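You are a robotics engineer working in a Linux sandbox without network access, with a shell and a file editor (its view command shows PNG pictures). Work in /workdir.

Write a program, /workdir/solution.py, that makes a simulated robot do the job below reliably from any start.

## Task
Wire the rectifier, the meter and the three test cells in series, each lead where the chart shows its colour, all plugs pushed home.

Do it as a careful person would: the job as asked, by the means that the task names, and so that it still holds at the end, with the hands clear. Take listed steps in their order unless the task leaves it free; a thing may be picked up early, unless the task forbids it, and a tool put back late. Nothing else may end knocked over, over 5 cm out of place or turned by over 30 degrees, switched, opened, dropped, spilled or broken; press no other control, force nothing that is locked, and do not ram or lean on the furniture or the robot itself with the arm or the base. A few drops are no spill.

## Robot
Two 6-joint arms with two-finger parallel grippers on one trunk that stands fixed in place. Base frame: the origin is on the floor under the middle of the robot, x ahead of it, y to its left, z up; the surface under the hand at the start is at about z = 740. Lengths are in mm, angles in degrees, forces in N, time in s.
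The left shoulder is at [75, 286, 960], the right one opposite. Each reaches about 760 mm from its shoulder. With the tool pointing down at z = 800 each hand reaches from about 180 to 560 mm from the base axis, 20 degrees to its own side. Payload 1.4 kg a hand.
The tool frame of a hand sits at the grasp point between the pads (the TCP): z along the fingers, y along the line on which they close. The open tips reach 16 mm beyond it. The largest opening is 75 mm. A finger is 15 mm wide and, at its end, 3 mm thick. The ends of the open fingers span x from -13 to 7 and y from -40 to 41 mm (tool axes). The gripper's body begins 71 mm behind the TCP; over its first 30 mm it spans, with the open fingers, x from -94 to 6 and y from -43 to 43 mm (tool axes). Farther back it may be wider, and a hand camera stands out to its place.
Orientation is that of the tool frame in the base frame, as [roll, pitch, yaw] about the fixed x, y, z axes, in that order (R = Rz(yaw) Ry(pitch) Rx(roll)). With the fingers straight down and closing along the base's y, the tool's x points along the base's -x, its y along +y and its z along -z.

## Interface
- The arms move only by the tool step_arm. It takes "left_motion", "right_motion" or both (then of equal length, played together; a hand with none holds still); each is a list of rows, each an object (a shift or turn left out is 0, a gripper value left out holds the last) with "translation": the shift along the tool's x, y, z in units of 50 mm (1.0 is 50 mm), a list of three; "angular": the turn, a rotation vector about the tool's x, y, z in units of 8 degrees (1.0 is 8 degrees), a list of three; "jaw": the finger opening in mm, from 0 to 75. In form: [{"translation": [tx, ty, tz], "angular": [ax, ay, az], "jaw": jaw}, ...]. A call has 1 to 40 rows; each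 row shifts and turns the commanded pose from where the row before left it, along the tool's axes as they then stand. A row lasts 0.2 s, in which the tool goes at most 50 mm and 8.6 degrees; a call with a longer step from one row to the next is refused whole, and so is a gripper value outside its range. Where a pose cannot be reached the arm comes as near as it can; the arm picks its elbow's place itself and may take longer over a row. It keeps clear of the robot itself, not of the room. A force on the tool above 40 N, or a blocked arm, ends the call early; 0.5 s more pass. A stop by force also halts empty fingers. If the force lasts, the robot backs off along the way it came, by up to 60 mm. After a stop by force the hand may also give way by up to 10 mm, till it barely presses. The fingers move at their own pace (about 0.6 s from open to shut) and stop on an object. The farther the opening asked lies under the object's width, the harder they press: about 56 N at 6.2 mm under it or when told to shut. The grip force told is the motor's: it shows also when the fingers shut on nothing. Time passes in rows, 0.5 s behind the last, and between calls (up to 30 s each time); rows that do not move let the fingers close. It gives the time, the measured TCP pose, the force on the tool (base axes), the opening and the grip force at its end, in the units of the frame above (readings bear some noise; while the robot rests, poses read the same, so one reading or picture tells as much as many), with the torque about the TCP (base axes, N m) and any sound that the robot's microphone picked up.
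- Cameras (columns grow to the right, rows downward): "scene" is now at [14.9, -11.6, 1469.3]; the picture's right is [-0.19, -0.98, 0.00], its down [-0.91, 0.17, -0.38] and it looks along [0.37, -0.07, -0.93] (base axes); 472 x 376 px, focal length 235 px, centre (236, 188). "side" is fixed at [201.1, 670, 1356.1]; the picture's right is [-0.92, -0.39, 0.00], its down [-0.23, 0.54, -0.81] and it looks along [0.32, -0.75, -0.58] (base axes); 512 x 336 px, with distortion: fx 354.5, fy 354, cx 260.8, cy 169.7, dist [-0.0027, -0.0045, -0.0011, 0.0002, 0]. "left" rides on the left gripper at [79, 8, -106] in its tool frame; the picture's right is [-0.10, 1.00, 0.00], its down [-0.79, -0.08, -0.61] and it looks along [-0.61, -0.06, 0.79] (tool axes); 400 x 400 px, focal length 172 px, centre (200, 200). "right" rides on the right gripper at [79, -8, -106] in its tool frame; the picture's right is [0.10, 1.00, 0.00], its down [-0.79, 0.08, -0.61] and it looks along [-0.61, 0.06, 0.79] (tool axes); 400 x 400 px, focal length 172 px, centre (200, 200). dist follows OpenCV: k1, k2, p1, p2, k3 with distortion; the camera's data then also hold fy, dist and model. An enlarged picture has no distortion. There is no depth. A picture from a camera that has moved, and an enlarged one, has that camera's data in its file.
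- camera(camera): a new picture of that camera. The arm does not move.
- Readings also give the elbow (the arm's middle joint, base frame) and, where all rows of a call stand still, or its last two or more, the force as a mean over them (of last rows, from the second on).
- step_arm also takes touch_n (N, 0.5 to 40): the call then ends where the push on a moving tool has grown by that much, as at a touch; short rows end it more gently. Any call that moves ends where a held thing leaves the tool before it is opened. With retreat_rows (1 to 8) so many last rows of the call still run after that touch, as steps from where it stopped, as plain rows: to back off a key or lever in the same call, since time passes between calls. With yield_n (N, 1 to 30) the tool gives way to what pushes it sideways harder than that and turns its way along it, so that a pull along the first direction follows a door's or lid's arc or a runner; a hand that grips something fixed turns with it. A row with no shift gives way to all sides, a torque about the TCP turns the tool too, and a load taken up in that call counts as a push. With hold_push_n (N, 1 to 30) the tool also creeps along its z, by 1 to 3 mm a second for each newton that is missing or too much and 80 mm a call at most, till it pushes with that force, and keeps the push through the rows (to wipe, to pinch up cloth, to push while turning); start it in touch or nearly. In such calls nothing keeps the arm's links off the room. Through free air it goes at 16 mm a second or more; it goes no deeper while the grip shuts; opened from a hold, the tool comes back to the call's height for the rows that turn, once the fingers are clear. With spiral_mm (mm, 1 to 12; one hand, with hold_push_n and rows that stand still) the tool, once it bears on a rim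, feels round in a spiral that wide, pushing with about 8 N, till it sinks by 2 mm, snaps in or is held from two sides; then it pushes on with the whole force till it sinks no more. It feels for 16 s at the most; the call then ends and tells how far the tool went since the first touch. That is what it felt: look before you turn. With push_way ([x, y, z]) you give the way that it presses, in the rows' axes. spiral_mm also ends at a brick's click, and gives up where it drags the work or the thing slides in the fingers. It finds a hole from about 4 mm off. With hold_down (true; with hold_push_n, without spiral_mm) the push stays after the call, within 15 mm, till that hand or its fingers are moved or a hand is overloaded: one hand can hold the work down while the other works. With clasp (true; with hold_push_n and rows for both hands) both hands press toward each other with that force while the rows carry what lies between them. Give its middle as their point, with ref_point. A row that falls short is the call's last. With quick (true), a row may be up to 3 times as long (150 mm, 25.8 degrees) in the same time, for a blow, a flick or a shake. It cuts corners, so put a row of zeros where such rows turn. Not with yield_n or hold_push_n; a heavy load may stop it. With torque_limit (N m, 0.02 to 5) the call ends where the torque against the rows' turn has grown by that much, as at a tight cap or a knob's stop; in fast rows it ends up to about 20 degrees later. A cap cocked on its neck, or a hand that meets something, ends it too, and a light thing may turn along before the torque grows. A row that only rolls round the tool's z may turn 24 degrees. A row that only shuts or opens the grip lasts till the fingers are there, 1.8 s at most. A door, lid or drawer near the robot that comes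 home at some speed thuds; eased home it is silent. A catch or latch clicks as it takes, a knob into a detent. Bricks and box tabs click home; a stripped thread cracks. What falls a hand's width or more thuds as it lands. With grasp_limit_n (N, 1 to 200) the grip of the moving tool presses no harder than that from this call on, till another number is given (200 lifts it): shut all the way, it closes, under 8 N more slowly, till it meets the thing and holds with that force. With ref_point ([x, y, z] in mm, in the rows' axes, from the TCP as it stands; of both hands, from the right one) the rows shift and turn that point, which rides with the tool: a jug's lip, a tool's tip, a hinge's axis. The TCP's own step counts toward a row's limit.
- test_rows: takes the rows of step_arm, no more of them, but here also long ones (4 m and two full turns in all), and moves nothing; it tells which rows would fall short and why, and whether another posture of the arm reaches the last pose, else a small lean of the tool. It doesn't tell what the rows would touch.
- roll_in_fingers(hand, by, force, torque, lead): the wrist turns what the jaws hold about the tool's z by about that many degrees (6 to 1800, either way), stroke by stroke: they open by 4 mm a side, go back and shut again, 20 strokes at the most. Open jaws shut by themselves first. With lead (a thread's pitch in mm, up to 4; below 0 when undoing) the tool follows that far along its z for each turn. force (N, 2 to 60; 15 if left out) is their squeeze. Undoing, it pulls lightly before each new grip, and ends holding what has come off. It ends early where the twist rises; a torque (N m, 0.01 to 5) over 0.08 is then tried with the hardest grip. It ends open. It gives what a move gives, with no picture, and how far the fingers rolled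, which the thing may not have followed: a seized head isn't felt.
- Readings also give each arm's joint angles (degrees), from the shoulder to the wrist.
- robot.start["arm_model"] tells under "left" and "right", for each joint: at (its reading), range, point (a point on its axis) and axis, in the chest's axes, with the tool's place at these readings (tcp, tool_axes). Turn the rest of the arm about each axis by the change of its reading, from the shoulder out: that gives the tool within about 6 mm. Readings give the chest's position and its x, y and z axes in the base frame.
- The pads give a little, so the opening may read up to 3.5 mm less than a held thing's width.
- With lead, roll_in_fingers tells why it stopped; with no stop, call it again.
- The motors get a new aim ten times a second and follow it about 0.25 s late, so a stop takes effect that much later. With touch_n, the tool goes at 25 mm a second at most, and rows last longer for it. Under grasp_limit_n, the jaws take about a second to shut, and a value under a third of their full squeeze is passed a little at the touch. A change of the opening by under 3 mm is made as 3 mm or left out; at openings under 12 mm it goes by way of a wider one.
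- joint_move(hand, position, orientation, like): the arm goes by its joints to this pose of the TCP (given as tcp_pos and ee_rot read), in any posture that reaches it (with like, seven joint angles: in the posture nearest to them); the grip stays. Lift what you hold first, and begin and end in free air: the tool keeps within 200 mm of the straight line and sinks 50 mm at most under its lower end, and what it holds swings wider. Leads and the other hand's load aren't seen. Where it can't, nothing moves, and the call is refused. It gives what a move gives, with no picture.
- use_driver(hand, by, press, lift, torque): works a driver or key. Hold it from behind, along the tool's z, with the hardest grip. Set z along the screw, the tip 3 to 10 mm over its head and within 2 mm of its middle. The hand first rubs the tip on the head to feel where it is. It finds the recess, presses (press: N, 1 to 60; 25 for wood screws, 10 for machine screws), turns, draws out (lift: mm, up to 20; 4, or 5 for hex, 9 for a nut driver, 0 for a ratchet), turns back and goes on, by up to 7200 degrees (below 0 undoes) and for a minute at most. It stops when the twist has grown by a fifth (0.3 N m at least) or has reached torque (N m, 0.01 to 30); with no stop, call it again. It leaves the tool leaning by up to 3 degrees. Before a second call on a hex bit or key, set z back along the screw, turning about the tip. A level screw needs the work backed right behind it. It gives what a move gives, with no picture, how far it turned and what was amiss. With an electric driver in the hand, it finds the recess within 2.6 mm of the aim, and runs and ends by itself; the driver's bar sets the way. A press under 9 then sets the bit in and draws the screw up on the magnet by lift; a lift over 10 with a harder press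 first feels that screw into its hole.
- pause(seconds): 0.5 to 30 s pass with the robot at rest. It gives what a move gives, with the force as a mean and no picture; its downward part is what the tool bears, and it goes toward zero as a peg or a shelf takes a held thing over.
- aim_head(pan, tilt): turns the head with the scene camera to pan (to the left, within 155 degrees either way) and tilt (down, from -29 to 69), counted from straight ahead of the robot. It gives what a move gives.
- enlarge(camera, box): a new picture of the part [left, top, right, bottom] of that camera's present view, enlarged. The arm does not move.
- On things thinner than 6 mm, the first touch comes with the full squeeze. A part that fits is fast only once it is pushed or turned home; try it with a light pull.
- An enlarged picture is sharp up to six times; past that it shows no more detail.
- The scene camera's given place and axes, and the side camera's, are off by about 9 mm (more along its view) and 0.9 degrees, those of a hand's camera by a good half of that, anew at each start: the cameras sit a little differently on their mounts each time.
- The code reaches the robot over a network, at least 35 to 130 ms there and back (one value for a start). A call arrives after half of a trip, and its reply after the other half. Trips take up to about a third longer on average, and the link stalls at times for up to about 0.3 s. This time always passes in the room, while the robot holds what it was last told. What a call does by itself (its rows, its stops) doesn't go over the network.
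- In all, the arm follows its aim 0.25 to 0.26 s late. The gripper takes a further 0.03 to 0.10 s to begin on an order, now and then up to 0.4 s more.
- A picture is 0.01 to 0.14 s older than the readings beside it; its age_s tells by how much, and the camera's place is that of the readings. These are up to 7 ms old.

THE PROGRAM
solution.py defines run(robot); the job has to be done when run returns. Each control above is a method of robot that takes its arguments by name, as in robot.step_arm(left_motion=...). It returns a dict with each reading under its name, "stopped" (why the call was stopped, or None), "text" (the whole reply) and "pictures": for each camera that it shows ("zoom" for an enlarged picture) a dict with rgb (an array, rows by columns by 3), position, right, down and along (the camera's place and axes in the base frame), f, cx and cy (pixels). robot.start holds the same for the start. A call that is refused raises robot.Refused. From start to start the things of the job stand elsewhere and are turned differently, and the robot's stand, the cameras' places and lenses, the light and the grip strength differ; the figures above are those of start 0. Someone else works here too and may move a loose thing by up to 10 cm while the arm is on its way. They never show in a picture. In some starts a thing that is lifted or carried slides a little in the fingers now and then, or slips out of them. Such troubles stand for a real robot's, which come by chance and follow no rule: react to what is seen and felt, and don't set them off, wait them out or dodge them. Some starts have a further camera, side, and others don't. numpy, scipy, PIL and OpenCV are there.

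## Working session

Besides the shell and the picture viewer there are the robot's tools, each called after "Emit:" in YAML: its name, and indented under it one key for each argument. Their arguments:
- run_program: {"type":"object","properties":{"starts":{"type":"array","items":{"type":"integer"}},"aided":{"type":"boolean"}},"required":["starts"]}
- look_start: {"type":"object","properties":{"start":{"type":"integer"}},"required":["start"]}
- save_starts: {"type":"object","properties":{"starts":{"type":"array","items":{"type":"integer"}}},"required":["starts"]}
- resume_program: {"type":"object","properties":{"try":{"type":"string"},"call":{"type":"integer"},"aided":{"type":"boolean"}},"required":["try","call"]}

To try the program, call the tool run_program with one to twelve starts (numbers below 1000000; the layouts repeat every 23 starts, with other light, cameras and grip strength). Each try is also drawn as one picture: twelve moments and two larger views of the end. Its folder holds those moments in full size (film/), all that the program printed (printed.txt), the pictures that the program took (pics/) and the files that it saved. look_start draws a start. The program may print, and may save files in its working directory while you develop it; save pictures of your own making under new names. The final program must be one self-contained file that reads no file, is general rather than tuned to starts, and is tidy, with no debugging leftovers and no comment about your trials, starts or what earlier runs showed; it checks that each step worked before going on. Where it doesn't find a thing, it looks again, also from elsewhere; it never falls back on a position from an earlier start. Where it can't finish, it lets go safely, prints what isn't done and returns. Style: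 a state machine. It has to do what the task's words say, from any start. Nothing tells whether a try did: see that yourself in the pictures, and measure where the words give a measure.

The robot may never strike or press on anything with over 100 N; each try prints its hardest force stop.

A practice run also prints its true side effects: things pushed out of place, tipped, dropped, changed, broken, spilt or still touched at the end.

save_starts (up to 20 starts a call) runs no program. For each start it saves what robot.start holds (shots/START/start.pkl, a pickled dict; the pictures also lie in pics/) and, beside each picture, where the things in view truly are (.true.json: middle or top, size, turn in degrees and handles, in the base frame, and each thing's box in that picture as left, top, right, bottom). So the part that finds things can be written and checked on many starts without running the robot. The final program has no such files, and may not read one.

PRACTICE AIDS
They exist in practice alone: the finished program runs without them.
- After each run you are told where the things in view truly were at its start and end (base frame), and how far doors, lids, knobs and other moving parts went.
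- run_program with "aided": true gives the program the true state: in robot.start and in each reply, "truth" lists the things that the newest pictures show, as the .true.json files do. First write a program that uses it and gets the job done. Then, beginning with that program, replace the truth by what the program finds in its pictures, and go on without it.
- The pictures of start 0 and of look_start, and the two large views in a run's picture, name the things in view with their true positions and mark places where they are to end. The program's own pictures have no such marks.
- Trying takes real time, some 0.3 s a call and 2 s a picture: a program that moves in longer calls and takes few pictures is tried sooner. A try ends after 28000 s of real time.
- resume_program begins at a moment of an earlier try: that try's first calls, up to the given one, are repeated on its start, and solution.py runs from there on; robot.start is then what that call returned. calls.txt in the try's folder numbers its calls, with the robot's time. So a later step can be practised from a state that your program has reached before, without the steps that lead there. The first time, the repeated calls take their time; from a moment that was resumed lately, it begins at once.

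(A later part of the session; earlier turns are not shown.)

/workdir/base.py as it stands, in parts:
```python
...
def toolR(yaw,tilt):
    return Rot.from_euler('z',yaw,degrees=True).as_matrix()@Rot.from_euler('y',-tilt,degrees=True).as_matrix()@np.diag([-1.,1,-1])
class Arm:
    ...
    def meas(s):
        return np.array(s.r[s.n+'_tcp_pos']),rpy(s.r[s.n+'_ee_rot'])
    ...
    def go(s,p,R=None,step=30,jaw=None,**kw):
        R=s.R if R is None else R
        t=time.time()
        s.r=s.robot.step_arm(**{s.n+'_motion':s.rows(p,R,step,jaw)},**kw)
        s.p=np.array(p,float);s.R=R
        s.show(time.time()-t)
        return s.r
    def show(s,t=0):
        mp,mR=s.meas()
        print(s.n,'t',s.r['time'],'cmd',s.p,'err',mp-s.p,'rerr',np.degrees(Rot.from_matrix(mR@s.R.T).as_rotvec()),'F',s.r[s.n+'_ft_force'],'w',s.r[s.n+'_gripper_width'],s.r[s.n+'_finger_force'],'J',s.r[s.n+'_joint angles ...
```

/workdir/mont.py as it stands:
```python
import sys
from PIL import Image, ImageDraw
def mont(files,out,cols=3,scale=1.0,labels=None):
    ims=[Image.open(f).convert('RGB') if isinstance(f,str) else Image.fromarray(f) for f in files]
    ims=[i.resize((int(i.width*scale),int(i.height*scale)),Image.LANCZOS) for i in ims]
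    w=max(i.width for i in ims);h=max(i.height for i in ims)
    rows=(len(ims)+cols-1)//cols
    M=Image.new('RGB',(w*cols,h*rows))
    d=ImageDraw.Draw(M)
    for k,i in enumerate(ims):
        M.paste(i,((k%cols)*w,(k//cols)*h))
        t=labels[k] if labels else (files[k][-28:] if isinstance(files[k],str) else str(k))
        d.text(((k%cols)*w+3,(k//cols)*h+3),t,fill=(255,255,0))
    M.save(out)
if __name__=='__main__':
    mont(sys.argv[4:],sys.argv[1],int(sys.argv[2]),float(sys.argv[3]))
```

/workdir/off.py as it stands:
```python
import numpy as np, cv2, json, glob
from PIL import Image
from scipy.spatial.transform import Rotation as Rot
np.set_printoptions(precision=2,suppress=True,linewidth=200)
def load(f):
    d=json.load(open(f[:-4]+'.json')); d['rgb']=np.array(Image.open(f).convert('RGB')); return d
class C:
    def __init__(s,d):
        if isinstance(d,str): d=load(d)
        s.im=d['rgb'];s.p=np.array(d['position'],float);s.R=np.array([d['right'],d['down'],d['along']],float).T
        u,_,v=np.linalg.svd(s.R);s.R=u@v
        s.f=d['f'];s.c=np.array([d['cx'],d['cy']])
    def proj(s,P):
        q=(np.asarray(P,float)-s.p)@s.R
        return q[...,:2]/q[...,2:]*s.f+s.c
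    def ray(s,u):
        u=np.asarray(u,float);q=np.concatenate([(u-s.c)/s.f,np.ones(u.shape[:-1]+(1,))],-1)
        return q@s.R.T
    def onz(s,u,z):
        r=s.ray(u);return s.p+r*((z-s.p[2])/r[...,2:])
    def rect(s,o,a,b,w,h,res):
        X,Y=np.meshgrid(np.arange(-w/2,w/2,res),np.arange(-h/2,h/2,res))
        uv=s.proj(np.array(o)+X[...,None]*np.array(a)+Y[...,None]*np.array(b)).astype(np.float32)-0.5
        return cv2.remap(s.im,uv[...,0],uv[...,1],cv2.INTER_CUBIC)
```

View /workdir/v/a.png

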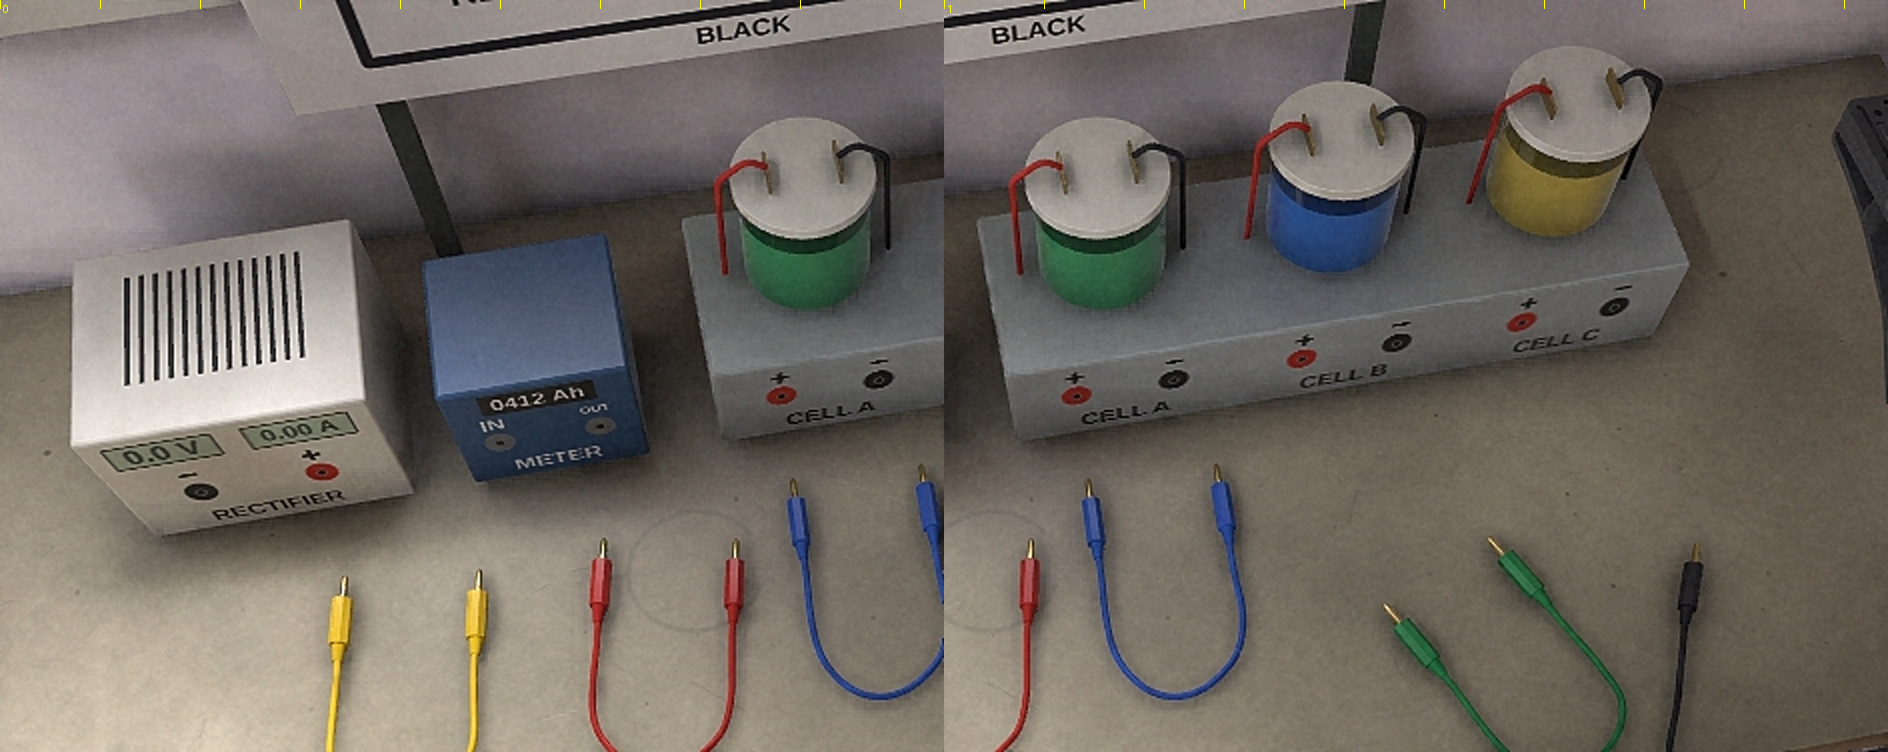

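```bash
cd /workdir; python3 - <<'E'
from off import *
from scipy.optimize import least_squares
a=C('runs/004_start0/pics/007_zoom.png');b=C('runs/004_start0/pics/008_zoom.png')
def tip(x,y,yaw): t=np.radians(yaw+90);return [x+28*np.cos(t),y+28*np.sin(t),745.5]
obs=[(a,(345,576),tip(413,220,-98)),(a,(479,569),tip(401,141,-98)),(a,(604,538),tip(408,66,-101)),(a,(737,539),tip(392,-12,-101)),(a,(793,479),tip(426,-57,-94)),(b,(1217-944,464),tip(422,-137,-94)),(b,(1385-944,604),tip(310,-228,-66)),(b,(1489-944,537),tip(342,-301,-66)),(b,(1696-944,544),tip(313,-400,-117))]
p0=a.p.copy();R0=a.R.copy()
def setc(x):
    for c in(a,b): c.p=p0+x[:3];c.R=Rot.from_rotvec(np.radians(x[3:])).as_matrix()@R0
def res(x):
    setc(x);return np.concatenate([c.proj(P)-np.array(u)/2 for c,u,P in obs]+[x[:3]/12,x[3:]/1.0])
r=least_squares(res,np.zeros(6));print(r.x,r.fun);setc(r.x)
def face(c,bl,br,pts,off=0):
    A=c.onz((np.array(bl)-[off,0])/2,740);B=c.onz((np.array(br)-[off,0])/2,740);u=(B-A)/np.linalg.norm(B-A);n=np.cross(u,[0,0,1])
    print('face',A,B,np.linalg.norm(B-A),'yaw',np.degrees(np.arctan2(-n[1],-n[0])))
    for k,p in pts.items():
        d=c.ray((np.array(p)-[off,0])/2);P=c.p+d*((A-c.p)@n)/(d@n);print('  ',k,P,(P-A)@u,P[2]-740)
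face(a,(163,536),(414,492),dict(m=(201,491),p=(322,471),tl=(71,446),tr=(364,399)))
face(a,(478,483),(650,453),dict(i=(499,442),o=(600,426),tl=(437,397),tr=(630,365)))
face(b,(1019,440),(1650,335),dict(a=(1076,396),b=(1174,379),c=(1301,358),d=(1397,342),e=(1521,322),f=(1614,306),tl=(1001,376),tr=(1688,263)),944)
print(a.onz(np.array((75,259))/2,840),a.onz(np.array((423,262))/2,830),b.onz(np.array((978-944,219))/2,805),b.onz(np.array((1102-944,308))/2,805))
E
```

```text
[-12.64   4.26  15.21  -0.21   0.47  -0.57] [-0.15 -0.48  0.01  0.4   0.25  0.15 -0.46  0.1   0.29  0.21 -0.14 -0.33  0.06  0.03 -0.49 -0.17  0.61  0.15 -1.05  0.36  1.27 -0.21  0.47 -0.57]
face [492.25 324.47 740.  ] [493.74 172.34 740.  ] 152.14687721050012 yaw 0.5600379296781994
   m [492.64 284.89 779.1 ] 39.58407138410561 39.099737376657686
   p [493.32 215.13 778.17] 109.3458587064931 38.16862043336414
   tl [492.22 327.82 840.19] -3.340755814422893 100.19012022747404
   tr [493.75 171.06 837.96] 153.42420171974123 97.96086861758693
face [492.54 132.98 740.  ] [493.46  25.43 740.  ] 107.56036703123095 yaw 0.4932102105777615
   i [492.73 110.72 778.84] 22.260863507670912 38.84010054396845
   o [493.25  50.5  777.44] 82.48042635744326 37.43606419747164
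   tl [492.54 132.96 830.99] 0.02610667801290739 90.99312856109805
   tr [493.47  24.36 830.44] 108.62166964606918 90.43757776875759
face [493.93 -21.53 740.  ] [ 493.71 -437.79  740.  ] 416.26265387197714 yaw -0.030301524549778535
   a [493.91 -59.73 776.63] 38.19601812460168 36.6276927785575
   b [ 493.88 -120.36  777.53] 98.83481959345399 37.53336499174361
   c [ 493.84 -199.89  777.66] 178.35853275630353 37.65826874941877
   d [ 493.81 -260.74  777.88] 239.20575684147718 37.88441588476314
   e [ 493.77 -340.47  777.48] 318.9382366861317 37.48434523061212
   f [ 493.73 -400.73  778.23] 379.1985755271603 38.2298162402775
   tl [493.94 -16.93 808.32] -4.595669716422264 68.3234576063553
   tr [ 493.71 -437.38  809.57] 415.85045343011967 69.57471947930071
[620.24 326.97 840.  ] [588.69 133.22 830.  ] [613.32 -21.05 805.  ] [532.78 -83.85 805.  ]
```

```bash
cd /workdir; grep -m3 -n cmd runs/005_start0/printed.txt; python3 - <<'E'
from off import *
from base import toolR
from mont import mont
R=toolR(0,35);p=np.array([380,-120,900.])
ims=[]
for f in ('005','006'):
    c=C(f'runs/005_start0/pics/{f}_zoom.png')
    im=c.rect(p+R@[-30,7,-30],-R[:,0],R[:,2],160,160,0.2).copy()
    for k in range(0,800,50):
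        cv2.line(im,(k,0),(k,800),(255,255,0) if k==250 else (90,90,0),1);cv2.line(im,(0,k),(800,k),(255,255,0) if k==550 else (90,90,0),1)
    ims.append(im)
mont(ims,'v/a.png',2)
E
```

```text
1:left t 2.4 cmd [300. 300. 950.] err [-1.7  0.7 -1.4] rerr [0.3 0.2 0.3] F [0.9, -1.7, 1.9] w 75.0 0.1 J [0.0, -16.0, 0.0, 125.3, 50.9, 90.3, 0.2] stop None [] 1.7s
2:right t 4.0 cmd [ 380. -120.  900.] err [-0.1 -1.1  1.4] rerr [ 0.   0.4 -0.4] F [0.4, -0.4, 2.5] w 11.1 0.1 J [34.4, 5.9, 0.0, 120.0, 24.6, 108.9, 29.8] stop None [] 1.0s
3:left t 7.0 cmd [380. 120. 900.] err [-1.4  0.4  1.2] rerr [-0.   0.1  0.4] F [-5.0, 2.5, 2.1] w 75.0 0.1 J [17.3, 8.1, 0.0, 120.1, 27.0, 51.2, -53.4] stop None [] 1.9s
```

View /workdir/v/a.png

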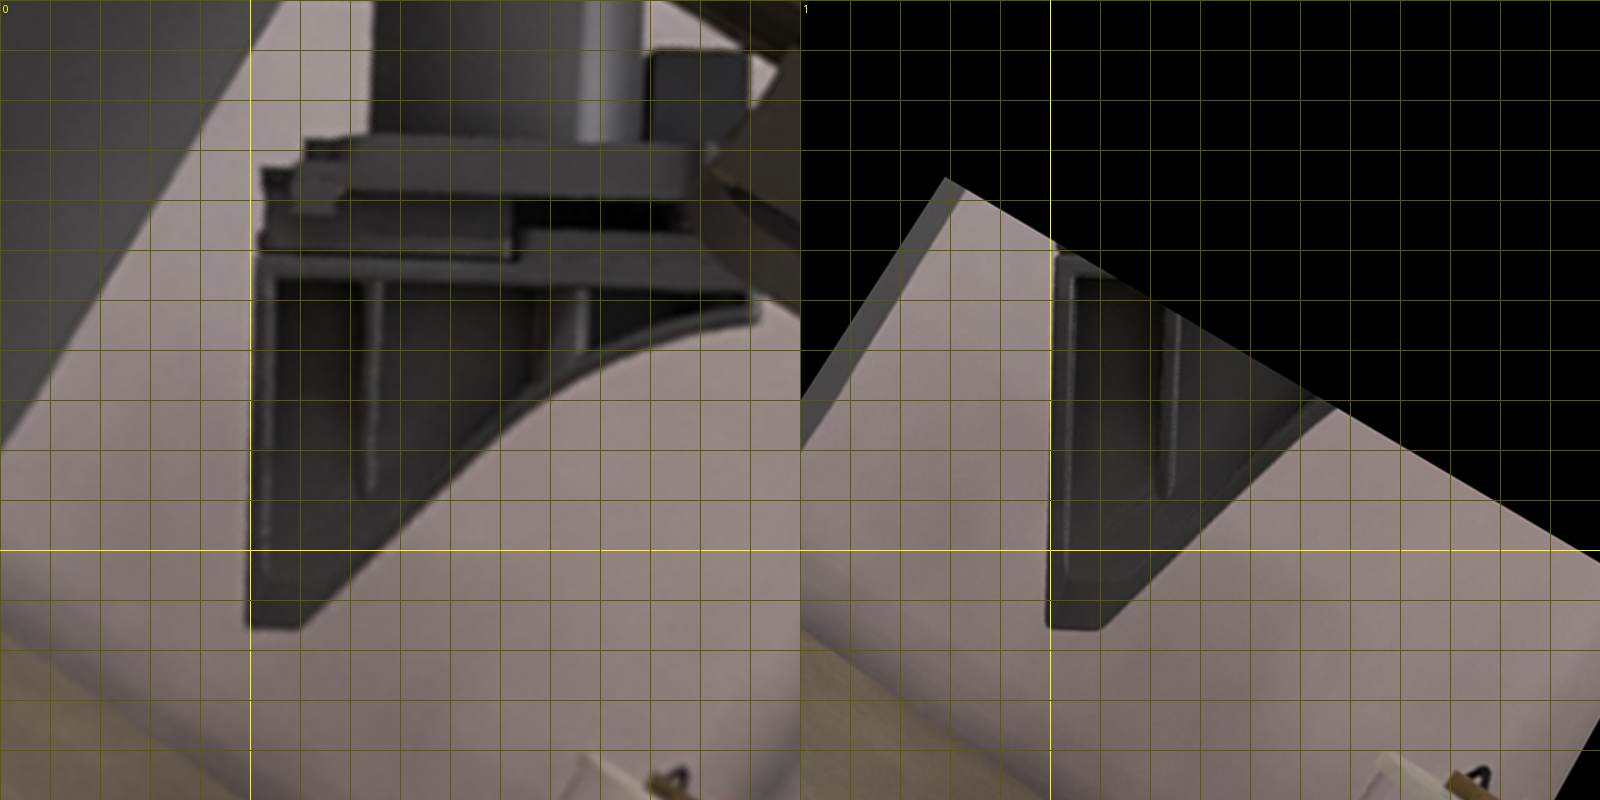

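```bash
cd /workdir; cat >> base.py <<'E'
def plugs(r,col): return [t for t in r.get('truth',[]) if t['name']==col+' plug']
def still(n,jaw=None): return [dict(translation=[0,0,0],angular=[0,0,0],**({} if jaw is None else {'jaw':jaw})) for _ in range(n)]
E
cat base.py > solution.py; cat >> solution.py <<'E'
def run(robot):
    L=Arm(robot,'left');R=Arm(robot,'right')
    print(type(robot.start['truth']),str(robot.start['truth'])[:300])
    R.go([330,-250,900],toolR(60,45))
    R.go([400,-150,860],toolR(65,50))
    T=38;yaw=-11
    d=np.array([np.cos(np.radians(yaw)),np.sin(np.radians(yaw)),0])
    c=np.array([408,66,745.5]);g=c-d*18
    L.go(g+[0,0,100],toolR(yaw,T),jaw=32)
    L.go(g+[0,0,35])
    print([k for k in L.r])
    def look(cam='left',box=[150,130,250,230]):
        r=robot.enlarge(camera=cam,box=box);print('   TRUTH',plugs(r,'red'))
    look()
    L.go(g+[0,0,20],step=5)
    look()
    L.go(g+[0,0,5],step=3,touch_n=6);print(L.r['text'][:200])
    look();look('right',[140,130,260,250])
    L.r=robot.step_arm(left_motion=still(1));L.show()
    L.r=robot.step_arm(left_motion=still(1,0));L.show()
    look();look('right',[140,130,260,250])
    L.go(L.p+[0,0,45],step=10)
    look();look('right',[140,130,260,250])
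    L.go([493.3-46-20,110.5,789],toolR(0,T),step=10)
    look();look('right',[140,130,260,250])
    look('left',[167,150,233,216])
E
```

```text
(no output)
```

Emit:
run_program:
  starts: [0]
  aided: true

```text
start 0: the program ran to its end; ended at 17 s after 21 calls; force stops 0; side effects: tc red lead a is still touched; picture: runs/006_start0/film.png
truly, at the start (base frame, mm): red lead middle [322.0, 43.0, 743.0]; red plug middle [408.0, 66.0, 746.0], turned -101.0 degrees; red plug middle [392.0, -12.0, 746.0], turned -101.0 degrees; yellow lead middle [328.0, 192.0, 743.0]; yellow plug middle [413.0, 220.0, 746.0], turned -98.0 degrees; yellow plug middle [401.0, 141.0, 746.0], turned -98.0 degrees; green lead middle [252.0, -296.0, 743.0]; green plug middle [310.0, -228.0, 746.0], turned -66.0 degrees; green plug middle [342.0, -301.0, 746.0], turned -66.0 degrees; blue lead middle [344.0, -92.0, 743.0]; blue plug middle [426.0, -57.0, 746.0], turned -94.0 degrees; blue plug middle [422.0, -137.0, 746.0], turned -94.0 degrees; black lead middle [200.0, -76.0, 633.0]; black plug middle [313.0, -400.0, 746.0], turned -117.0 degrees; black plug middle [301.0, 259.0, 746.0], turned -56.0 degrees
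truly, at the end (base frame, mm): red lead middle [348.0, 76.0, 759.0]; red plug middle [444.0, 113.0, 785.0], turned -90.0 degrees; red plug middle [393.0, -13.0, 746.0], turned -124.0 degrees; yellow lead middle [328.0, 192.0, 743.0]; yellow plug middle [413.0, 220.0, 746.0], turned -98.0 degrees; yellow plug middle [401.0, 141.0, 746.0], turned -98.0 degrees; green lead middle [252.0, -296.0, 743.0]; green plug middle [310.0, -228.0, 746.0], turned -66.0 degrees; green plug middle [342.0, -301.0, 746.0], turned -66.0 degrees; blue lead middle [344.0, -92.0, 743.0]; blue plug middle [426.0, -57.0, 746.0], turned -94.0 degrees; blue plug middle [422.0, -137.0, 746.0], turned -94.0 degrees; black lead middle [200.0, -76.0, 633.0]; black plug middle [313.0, -400.0, 746.0], turned -117.0 degrees; black plug middle [301.0, 259.0, 746.0], turned -56.0 degrees
-0.2 -1.5  7.6] rerr [-0.5 -0.3  0.1] F [0.4, 0.1, 0.3] w 9.8 55.5 J [39.6, 31.4, 0.0, 128.2, -14.5, 107.0, 23.5] stop None [] 0.0s
   TRUTH [{'name': 'red plug', 'centre': [409.0, 70.0, 746.0], 'size': [11.0, 11.0, 56.0], 'yaw': -100.0, 'tilt': 90, 'foot_top_z': [740.0, 752.0]}, {'name': 'red plug', 'centre': [392.0, -12.0, 746.0], 'size': [11.0, 11.0, 56.0], 'yaw': -101.0, 'tilt': 90, 'foot_top_z': [740.0, 751.0]}]
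   TRUTH [{'name': 'red plug', 'centre': [409.0, 70.0, 746.0], 'size': [11.0, 11.0, 56.0], 'yaw': -100.0, 'tilt': 90, 'foot_top_z': [740.0, 752.0]}, {'name': 'red plug', 'centre': [392.0, -12.0, 746.0], 'size': [11.0, 11.0, 56.0], 'yaw': -101.0, 'tilt': 90, 'foot_top_z': [740.0, 751.0]}]
left t 14.6 cmd [390.3  69.4 795.5] err [-1.6  0.7  2.9] rerr [0.1 0.4 0.1] F [4.4, -3.1, -4.3] w 9.8 56.1 J [39.5, 23.8, 0.0, 126.5, -4.4, 107.0, 23.4] stop None [] 2.3s
   TRUTH [{'name': 'red plug', 'centre': [407.0, 71.0, 785.0], 'size': [11.0, 11.0, 56.0], 'yaw': -100.0, 'tilt': 89, 'foot_top_z': [779.0, 791.0]}, {'name': 'red plug', 'centre': [392.0, -14.0, 746.0], 'size': [11.0, 11.0, 56.0], 'yaw': -103.0, 'tilt': 90, 'foot_top_z': [739.0, 753.0]}]
   TRUTH [{'name': 'red plug', 'centre': [407.0, 71.0, 785.0], 'size': [11.0, 11.0, 56.0], 'yaw': -100.0, 'tilt': 89, 'foot_top_z': [779.0, 791.0]}, {'name': 'red plug', 'centre': [392.0, -14.0, 746.0], 'size': [11.0, 11.0, 56.0], 'yaw': -103.0, 'tilt': 90, 'foot_top_z': [739.0, 753.0]}]
left t 16.6 cmd [427.3 110.5 789. ] err [-1.2 -0.9  8.2] rerr [-0.2  0.  -0.6] F [-2.2, 2.0, -0.1] w 9.8 56.1 J [32.4, 26.0, 0.0, 123.4, -3.1, 108.8, 26.1] stop None [] 2.4s
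   TRUTH [{'name': 'red plug', 'centre': [444.0, 113.0, 785.0], 'size': [11.0, 11.0, 56.0], 'yaw': -90.0, 'tilt': 90, 'foot_top_z': [780.0, 791.0]}, {'name': 'red plug', 'centre': [393.0, -13.0, 746.0], 'size': [11.0, 11.0, 56.0], 'yaw': -124.0, 'tilt': 90, 'foot_top_z': [739.0, 753.0]}]
   TRUTH [{'name': 'red plug', 'centre': [444.0, 113.0, 785.0], 'size': [11.0, 11.0, 56.0], 'yaw': -90.0, 'tilt': 90, 'foot_top_z': [780.0, 791.0]}, {'name': 'red plug', 'centre': [393.0, -13.0, 746.0], 'size': [11.0, 11.0, 56.0], 'yaw': -124.0, 'tilt': 90, 'foot_top_z': [739.0, 753.0]}]
   TRUTH [{'name': 'red plug', 'centre': [444.0, 113.0, 785.0], 'size': [11.0, 11.0, 56.0], 'yaw': -90.0, 'tilt': 90, 'foot_top_z': [780.0, 791.0]}, {'name': 'red plug', 'centre': [393.0, -13.0, 746.0], 'size': [11.0, 11.0, 56.0], 'yaw': -124.0, 'tilt': 90, 'foot_top_z': [739.0, 753.0]}]
```

```bash
cd /workdir; grep -v TRUTH runs/006_start0/printed.txt | cut -c1-260; python3 mont.py v/a.png 4 1.1 $(ls runs/006_start0/pics/*zoom.png)
```

```text
<class 'list'> [{'name': 'red lead', 'centre': [322.0, 43.0, 743.0], 'corners': [[296.0, 72.0, 742.0], [284.0, 29.0, 742.0], [367.0, -7.0, 746.0], [383.0, 71.0, 746.0]], 'top_z': 746.0}, {'name': 'red plug', 'centre': [408.0, 66.0, 746.0], 'size': [11.0, 11.0,
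right t 2.8 cmd [ 330. -250.  900.] err [-1.6  1.3  0.8] rerr [-0.3  0.1  0.1] F [3.8, -1.5, 0.2] w 75.0 0.1 J [-5.8, -11.4, 0.0, 138.6, 30.8, 50.0, -57.8] stop None [] 1.9s
right t 4.4 cmd [ 400. -150.  860.] err [-2.5 -1.5  3. ] rerr [-0.1 -0.1  0.1] F [-7.4, -2.0, 1.7] w 75.0 0.1 J [11.3, 9.0, 0.0, 133.2, 2.8, 51.8, -41.5] stop None [] 1.2s
left t 6.4 cmd [390.3  69.4 845.5] err [ 0.2 -2.1  0.7] rerr [-0.5 -0.1  0. ] F [2.0, -2.0, 2.4] w 32.1 0.1 J [39.6, 16.7, 0.0, 123.0, 5.5, 106.9, 23.5] stop None [] 1.4s
left t 7.6 cmd [390.3  69.4 780.5] err [-0.1 -1.7  2.2] rerr [-0.6 -0.2  0.1] F [-1.6, -0.2, 3.6] w 32.1 0.1 J [39.6, 26.8, 0.0, 127.4, -9.1, 106.9, 23.5] stop None [] 1.3s
['stopped', 'text', 'time', 'left_tcp_pos', 'left_ee_rot', 'left_ft_force', 'left_ft_torque', 'left_gripper_width', 'left_finger_force', 'left_joint angles', 'left_elbow', 'right_tcp_pos', 'right_ee_rot', 'right_ft_force', 'right_ft_torque', 'right_gripper_wid
left t 8.9 cmd [390.3  69.4 765.5] err [-0.6 -1.4  1.7] rerr [-0.4 -0.   0.1] F [0.3, -0.2, 0.8] w 32.1 0.1 J [39.6, 29.6, 0.0, 127.9, -12.1, 107.0, 23.5] stop None [] 0.8s
left t 10.8 cmd [390.3  69.4 750.5] err [-0.6 -1.1  7.3] rerr [-0.5 -0.2  0.1] F [0.3, 0.0, -0.4] w 32.1 0.6 J [39.6, 31.4, 0.0, 128.3, -14.6, 106.9, 23.5] stop stopped in row 5 (left hand): the force on the tool changed by as much as was asked; the commanded 
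time: 10.8
left_tcp_pos: [389.7, 68.3, 757.8]
left_ee_rot: [-179.4, 38.3, 169.5]
left_ft_force: [0.3, 0.0, -0.4]
left_ft_torque: [0.01, 0.04, 0.01]
left_gripper_width: 32.1
left_finger_force: 0.6
left
left t 11.8 cmd [390.3  69.4 750.5] err [-0.7 -0.9  7.2] rerr [-0.4 -0.   0.1] F [-0.9, 0.3, 0.1] w 32.1 0.0 J [39.6, 31.4, 0.0, 128.2, -14.3, 107.0, 23.5] stop None [] 0.0s
left t 12.8 cmd [390.3  69.4 750.5] err [-0.2 -1.5  7.6] rerr [-0.5 -0.3  0.1] F [0.4, 0.1, 0.3] w 9.8 55.5 J [39.6, 31.4, 0.0, 128.2, -14.5, 107.0, 23.5] stop None [] 0.0s
left t 14.6 cmd [390.3  69.4 795.5] err [-1.6  0.7  2.9] rerr [0.1 0.4 0.1] F [4.4, -3.1, -4.3] w 9.8 56.1 J [39.5, 23.8, 0.0, 126.5, -4.4, 107.0, 23.4] stop None [] 2.3s
left t 16.6 cmd [427.3 110.5 789. ] err [-1.2 -0.9  8.2] rerr [-0.2  0.  -0.6] F [-2.2, 2.0, -0.1] w 9.8 56.1 J [32.4, 26.0, 0.0, 123.4, -3.1, 108.8, 26.1] stop None [] 2.4s
```

View /workdir/v/a.png

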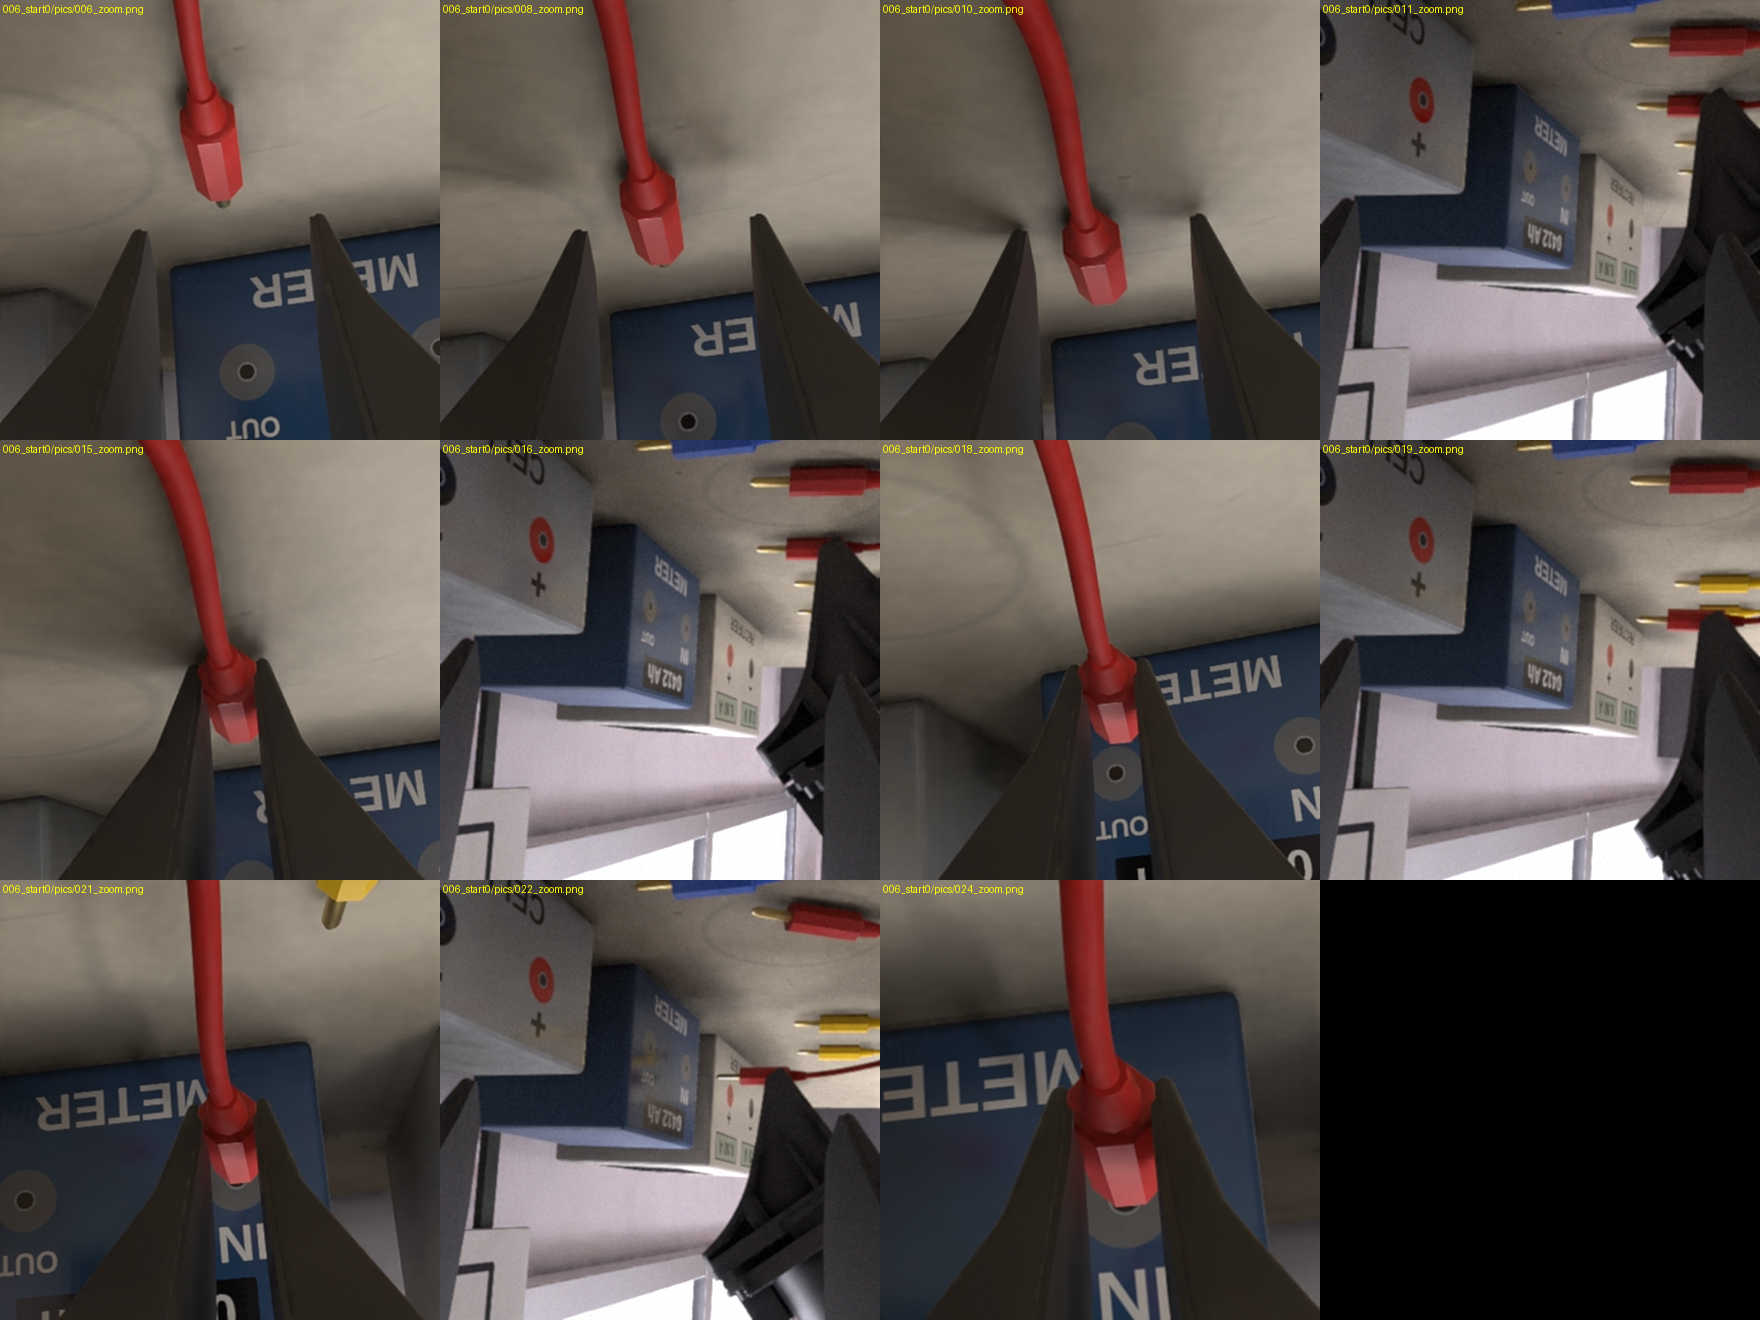

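```bash
cd /workdir; grep stopped runs/006_start0/printed.txt | cut -c150-700; cat base.py > solution.py; cat >> solution.py <<'E'
def run(robot):
    L=Arm(robot,'left');R=Arm(robot,'right')
    L.p=np.array([427.3,110.5,796.]);L.R=toolR(0,38)
    def tip():
        r=robot.enlarge(camera='right',box=[170,140,240,210])
        t=max(plugs(r,'red'),key=lambda t:t['centre'][2]);y=np.radians(t['yaw']+90);e=np.radians(t['tilt']-90)
        P=np.array(t['centre'])+28*np.array([np.cos(y),np.sin(y),0])
        print('   TIP',P,t['yaw'],t['tilt'],t['foot_top_z']);return P
    def txt():
        print('   TXT',L.r['stopped'],[l for l in L.r['text'].split('\n') if not any(l.startswith(k) for k in('time','left_','right_','chest','head'))])
    for off in ([0,0],[2,0],[0,-3],[-3,2]):
        print('=== off',off)
        goal=np.array([488,110.5+off[0],778+off[1]])
        for k in range(3):
            e=goal-tip()
            if np.abs(e[1:]).max()<0.8 and abs(e[0])<2: break
            L.go(L.p+e)
        p0=L.p.copy()
        if off in([0,0],[2,0]):
            for k in range(6):
                L.go(L.p+[6,0,0],step=3);txt();tip()
                if L.r['stopped']:break
            L.go(p0,step=5);txt()
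        else:
            m0=L.meas()[0]
            L.r=robot.step_arm(left_motion=still(10),hold_push_n=20,spiral_mm=5,push_way=list(L.R.T@[1,0,0]));L.show();txt();tip()
            L.p=L.meas()[0]
            L.r=robot.step_arm(left_motion=still(1));L.show()
            L.go(L.p-[25,0,0],step=5);txt()
E
```

```text
angles', 'left_elbow', 'right_tcp_pos', 'right_ee_rot', 'right_ft_force', 'right_ft_torque', 'right_gripper_width', 'right_finger_force', 'right_joint angles', 'right_elbow', "left joints allow a turn about the tool's z of", 'chest position', 'chest axes', 'head pan, tilt', 'truth', 'pictures']
 23.5] stop stopped in row 5 (left hand): the force on the tool changed by as much as was asked; the commanded pose now lies on the row's line, as far along as the tool got [] 1.1s
```

Emit:
resume_program:
  try: "006_start0"
  call: 21
  aided: true

```text
start 0: the program ran to its end; ended at 88 s after 58 calls; force stops 0; side effects: tc red lead a is still touched; picture: runs/007_start0/film.png
truly, at the start (base frame, mm): red lead middle [322.0, 43.0, 743.0]; red plug middle [408.0, 66.0, 746.0], turned -101.0 degrees; red plug middle [392.0, -12.0, 746.0], turned -101.0 degrees; yellow lead middle [328.0, 192.0, 743.0]; yellow plug middle [413.0, 220.0, 746.0], turned -98.0 degrees; yellow plug middle [401.0, 141.0, 746.0], turned -98.0 degrees; green lead middle [252.0, -296.0, 743.0]; green plug middle [310.0, -228.0, 746.0], turned -66.0 degrees; green plug middle [342.0, -301.0, 746.0], turned -66.0 degrees; blue lead middle [344.0, -92.0, 743.0]; blue plug middle [426.0, -57.0, 746.0], turned -94.0 degrees; blue plug middle [422.0, -137.0, 746.0], turned -94.0 degrees; black lead middle [200.0, -76.0, 633.0]; black plug middle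 [313.0, -400.0, 746.0], turned -117.0 degrees; black plug middle [301.0, 259.0, 746.0], turned -56.0 degrees
truly, at the end (base frame, mm): red lead middle [373.0, 82.0, 749.0]; red plug middle [469.0, 100.0, 794.0], turned -94.0 degrees; red plug middle [395.0, -12.0, 746.0], turned -136.0 degrees; yellow lead middle [328.0, 192.0, 743.0]; yellow plug middle [413.0, 220.0, 746.0], turned -98.0 degrees; yellow plug middle [401.0, 141.0, 746.0], turned -98.0 degrees; green lead middle [252.0, -296.0, 743.0]; green plug middle [310.0, -228.0, 746.0], turned -66.0 degrees; green plug middle [342.0, -301.0, 746.0], turned -66.0 degrees; blue lead middle [344.0, -92.0, 743.0]; blue plug middle [426.0, -57.0, 746.0], turned -94.0 degrees; blue plug middle [422.0, -137.0, 746.0], turned -94.0 degrees; black lead middle [200.0, -76.0, 633.0]; black plug middle [313.0, -400.0, 746.0], turned -117.0 degrees; black plug middle [301.0, 259.0, 746.0], turned -56.0 degrees
 stop None [] 1.2s
   TIP [489. 109. 778.] -90.0 106 [765.0, 791.0]
left t 42.8 cmd [441.3 106.  779. ] err [ 0.4 -1.   4.6] rerr [-0.2  0.1 -0.2] F [4.5, -2.8, -0.9] w 9.8 55.8 J [31.7, 30.8, 0.0, 119.6, -4.0, 108.6, 26.0] stop None [] 1.1s
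left t 62.6 cmd [441.3 106.  779. ] err [18.   3.  -4.1] rerr [ 7.1 12.2 -0.1] F [-11.5, 1.9, 4.6] w 9.9 56.1 J [29.9, 40.9, 0.0, 98.5, 20.5, 107.9, 24.3] stop None [] 0.0s
   TXT None ["left joints allow a turn about the tool's z of: [140.0, -90.0]", 'the left tool went since the first touch: [5.9, 1.6, -6.5]']
   TIP [499. 111. 767.] -92.0 120 [748.0, 787.0]
left t 63.6 cmd [459.3 109.  774.9] err [0. 0. 0.] rerr [ 7.1 12.2 -0.1] F [-11.2, 2.6, 4.8] w 9.9 55.6 J [29.9, 40.9, 0.0, 98.5, 20.5, 107.9, 24.3] stop None [] 0.0s
left t 65.2 cmd [434.3 109.  774.9] err [24.1 -2.7 -1.7] rerr [5.9 7.6 0.7] F [4.2, -3.4, -3.3] w 9.9 55.9 J [30.9, 38.8, 0.0, 104.3, 12.6, 109.7, 25.2] stop None [] 2.7s
   TXT None ["left joints allow a turn about the tool's z of: [150.0, -90.0]"]
=== off [-3, 2]
   TIP [500.  111.5 765. ] -91.0 125 [744.0, 786.0]
left t 66.2 cmd [422.3 105.  789.9] err [31.1 -6.9 -4.8] rerr [4.6 6.2 0.8] F [3.2, -1.0, -3.3] w 9.9 55.4 J [32.2, 36.2, 0.0, 106.1, 12.0, 110.1, 26.8] stop None [] 1.6s
   TIP [496. 102. 778.] -90.0 120 [758.0, 797.0]
left t 67.0 cmd [414.3 110.5 791.9] err [ 39.8 -16.1   7.2] rerr [2.9 3.9 0.6] F [2.7, -1.7, -3.2] w 9.9 56.0 J [32.4, 33.3, 0.0, 108.3, 9.9, 109.8, 26.9] stop None [] 1.7s
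   TIP [496.  99. 791.] -90.0 123 [771.0, 812.0]
left t 68.0 cmd [406.3 119.  780.9] err [ 48.5 -23.7  14.9] rerr [1.4 1.7 0.6] F [1.5, -3.0, -1.2] w 9.9 55.8 J [32.3, 32.5, 0.0, 111.6, 4.7, 109.8, 26.8] stop None [] 1.6s
left t 85.3 cmd [406.3 119.  780.9] err [ 53.4 -21.2  11.7] rerr [ 4.6 18.  -3.1] F [-13.2, -0.9, -3.5] w 9.9 56.0 J [29.0, 42.1, 0.0, 90.4, 30.9, 101.8, 22.8] stop None [] 0.0s
   TXT None ["left joints allow a turn about the tool's z of: [140.0, -90.0]", 'the left tool went since the first touch: [2.4, 0.5, -4.3]']
   TIP [495.9  95.6 782. ] -95.0 121 [763.0, 802.0]
left t 86.2 cmd [459.7  97.8 792.6] err [0.  0.  0.1] rerr [ 4.6 18.  -3.1] F [-13.6, -0.9, -4.4] w 9.9 56.0 J [29.0, 42.1, 0.0, 90.4, 30.9, 101.8, 22.8] stop None [] 0.0s
left t 87.8 cmd [434.7  97.8 792.6] err [24.9  0.7 11.3] rerr [ 3.7 13.5 -2.4] F [4.1, -6.5, -4.6] w 9.9 56.0 J [29.6, 37.6, 0.0, 96.3, 25.2, 103.6, 23.6] stop None [] 2.8s
   TXT None ["left joints allow a turn about the tool's z of: [140.0, -90.0]"]
```

```bash
cd /workdir; cut -c1-200 runs/007_start0/printed.txt | sed 's/J \[[^]]*\]//; s/\["left joints.*//' | grep -v "TXT None $" | head -60; python3 mont.py v/a.png 6 0.75 $(ls runs/007_start0/pics/*zoom.png | head -24)
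```

```text
=== off [0, 0]
   TIP [472. 113. 785.] -90.0 90 [780.0, 791.0]
left t 17.8 cmd [443.3 108.  789. ] err [-1.8  1.3 -0.5] rerr [ 0.2  0.1 -0.1] F [-3.8, 1.2, 0.3] w 9.8 56.3  stop None [] 1.5s
   TIP [487. 113. 777.] -90.0 90 [771.0, 782.0]
left t 18.7 cmd [444.3 105.5 790. ] err [ 0.4  0.4 -0.6] rerr [-0.  -0.2 -0.2] F [-1.8, 1.3, 0.9] w 9.8 56.5  stop None [] 1.4s
   TIP [491. 110. 778.] -90.0 90 [772.0, 783.0]
left t 19.6 cmd [441.3 106.  790. ] err [ 0.6  0.1 -1.6] rerr [ 0.1 -0.  -0.2] F [1.9, -1.3, -1.5] w 9.8 55.9  stop None [] 1.1s
left t 20.6 cmd [447.3 106.  790. ] err [-0.5  0.1  1. ] rerr [-0.1 -0.2 -0.1] F [-1.8, 0.7, 0.7] w 9.8 56.4  stop None [] 1.5s
   TIP [493. 109. 779.] -90.0 90 [773.0, 785.0]
left t 21.8 cmd [453.3 106.  790. ] err [-5.7  0.5  1.3] rerr [ 0.4  0.4 -0.2] F [-4.5, 0.8, 2.6] w 9.8 56.1  stop None [] 1.8s
   TIP [493. 110. 779.] -90.0 90 [774.0, 785.0]
left t 22.9 cmd [459.3 106.  790. ] err [-10.9   1.    2. ] rerr [ 1.   1.5 -0.5] F [-8.0, 2.0, 5.5] w 9.8 56.1  stop None [] 1.9s
   TIP [493. 110. 780.] -90.0 89 [773.0, 786.0]
left t 24.0 cmd [465.3 106.  790. ] err [-16.4   1.6   0.4] rerr [ 1.2  2.7 -0.8] F [-8.7, 1.6, 6.4] w 9.8 56.1  stop None [] 1.6s
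   TIP [493.  109.5 779. ] -91.0 91 [773.0, 785.0]
left t 25.1 cmd [471.3 106.  790. ] err [-21.7   2.1  -1.7] rerr [ 1.4  3.8 -1. ] F [-9.7, 1.8, 5.5] w 9.8 56.4  stop None [] 1.7s
   TIP [493.  109.5 777. ] -91.0 94 [770.0, 785.0]
left t 26.2 cmd [477.3 106.  790. ] err [-26.7   2.7  -5.6] rerr [ 1.7  5.3 -1.2] F [-10.0, 2.3, 5.1] w 9.8 56.3  stop None [] 1.6s
   TIP [493. 110. 775.] -92.0 99 [765.0, 785.0]
left t 28.5 cmd [441.3 106.  790. ] err [-1.7  0.7 -3.7] rerr [ 0.2  0.9 -0.2] F [2.5, -0.9, -1.2] w 9.8 56.2  stop None [] 5.0s
=== off [2, 0]
   TIP [485. 112. 777.] -90.0 104 [765.0, 790.0]
left t 29.4 cmd [444.3 106.5 791. ] err [-4.   0.9 -3.9] rerr [ 0.2  0.8 -0.1] F [4.6, -3.0, -4.1] w 9.8 56.2  stop None [] 1.1s
   TIP [486. 112. 778.] -90.0 104 [766.0, 791.0]
left t 30.4 cmd [446.3 107.  791. ] err [-3.2  0.7 -2.7] rerr [0.1 0.6 0.1] F [-4.3, 1.8, 0.1] w 9.8 55.9  stop None [] 1.2s
   TIP [488. 111. 780.] -90.0 105 [767.0, 792.0]
left t 31.3 cmd [446.3 108.5 789. ] err [-2.6  0.  -0.6] rerr [0.2 0.5 0. ] F [-4.3, 3.8, 1.2] w 9.8 55.9  stop None [] 1.3s
left t 32.3 cmd [452.3 108.5 789. ] err [-4.3  0.7  0. ] rerr [0.2 0.5 0.1] F [-6.9, 2.3, 1.1] w 9.8 56.5  stop None [] 1.6s
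   TIP [493. 112. 781.] -90.0 105 [768.0, 794.0]
left t 33.4 cmd [458.3 108.5 789. ] err [-9.8  0.9 -2. ] rerr [ 0.6  1.7 -0.3] F [-2.7, 0.2, 1.3] w 9.8 56.0  stop None [] 1.6s
   TIP [493.  111.5 778. ] -91.0 104 [766.0, 790.0]
left t 34.5 cmd [464.3 108.5 789. ] err [-12.5   0.   -5.9] rerr [ 0.3  2.5 -0.7] F [-4.2, 1.3, 0.4] w 9.8 55.9  stop None [] 1.5s
   TIP [496.  110.5 774. ] -91.0 103 [762.0, 786.0]
left t 35.6 cmd [470.3 108.5 789. ] err [-18.3   0.4  -5.4] rerr [ 0.7  3.5 -1. ] F [-6.9, 0.0, 2.2] w 9.8 56.5  stop None [] 1.5s
   TIP [495.  110.5 775. ] -91.0 102 [763.0, 786.0]
left t 36.7 cmd [476.3 108.5 789. ] err [-23.9   0.6  -4.7] rerr [ 1.2  4.6 -1.2] F [-10.2, 0.9, 4.1] w 9.8 56.1  stop None [] 1.7s
   TIP [495. 110. 775.] -92.0 101 [764.0, 786.0]
left t 37.8 cmd [482.3 108.5 789. ] err [-29.4   1.   -4.8] rerr [ 1.5  5.6 -1.5] F [-10.1, 1.3, 5.6] w 9.8 55.9  stop None [] 1.6s
   TIP [495. 110. 775.] -92.0 101 [764.0, 786.0]
left t 40.1 cmd [446.3 108.5 789. ] err [-0.2  0.9 -1.1] rerr [ 0.1  0.8 -0.2] F [5.0, -1.9, -3.3] w 9.8 56.0  stop None [] 3.7s
=== off [0, -3]
   TIP [492. 115. 779.] -90.0 106 [766.0, 792.0]
left t 41.0 cmd [442.3 104.  785. ] err [-0.1  1.3  0.9] rerr [ 0.2  0.7 -0.2] F [1.2, -1.0, 0.1] w 9.8 55.8  stop None [] 1.3s
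   TIP [488. 110. 778.] -90.0 106 [765.0, 791.0]
left t 41.9 cmd [442.3 104.5 782. ] err [0.6 0.1 3.8] rerr [-0.2  0.3 -0.1] F [-1.7, 1.9, 1.6] w 9.8 56.3  stop None [] 1.2s
   TIP [489. 109. 778.] -90.0 106 [765.0, 791.0]
left t 42.8 cmd [441.3 106.  779. ] err [ 0.4 -1.   4.6] rerr [-0.2  0.1 -0.2] F [4.5, -2.8, -0.9] w 9.8 55.8  stop None [] 1.1s
left t 62.6 cmd [441.3 106.  779. ] err [18.   3.  -4.1] rerr [ 7.1 12.2 -0.1] F [-11.5, 1.9, 4.6] w 9.9 56.1  stop None [] 0.0s
   TIP [499. 111. 767.] -92.0 120 [748.0, 787.0]
left t 63.6 cmd [459.3 109.  774.9] err [0. 0. 0.] rerr [ 7.1 12.2 -0.1] F [-11.2, 2.6, 4.8] w 9.9 55.6  stop None [] 0.0s
left t 65.2 cmd [434.3 109.  774.9] err [24.1 -2.7 -1.7] rerr [5.9 7.6 0.7] F [4.2, -3.4, -3.3] w 9.9 55.9  stop None [] 2.7s
=== off [-3, 2]
   TIP [500.  111.5 765. ] -91.0 125 [744.0, 786.0]
left t 66.2 cmd [422.3 105.  789.9] err [31.1 -6.9 -4.8] rerr [4.6 6.2 0.8] F [3.2, -1.0, -3.3] w 9.9 55.4  stop None [] 1.6s
   TIP [496. 102. 778.] -90.0 120 [758.0, 797.0]
left t 67.0 cmd [414.3 110.5 791.9] err [ 39.8 -16.1   7.2] rerr [2.9 3.9 0.6] F [2.7, -1.7, -3.2] w 9.9 56.0  stop None [] 1.7s
   TIP [496.  99. 791.] -90.0 123 [771.0, 812.0]
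left t 68.0 cmd [406.3 119.  780.9] err [ 48.5 -23.7  14.9] rerr [1.4 1.7 0.6] F [1.5, -3.0, -1.2] w 9.9 55.8  stop None [] 1.6s
left t 85.3 cmd [406.3 119.  780.9] err [ 53.4 -21.2  11.7] rerr [ 4.6 18.  -3.1] F [-13.2, -0.9, -3.5] w 9.9 56.0  stop None [] 0.0s
   TIP [495.9  95.6 782. ] -95.0 121 [763.0, 802.0]
```

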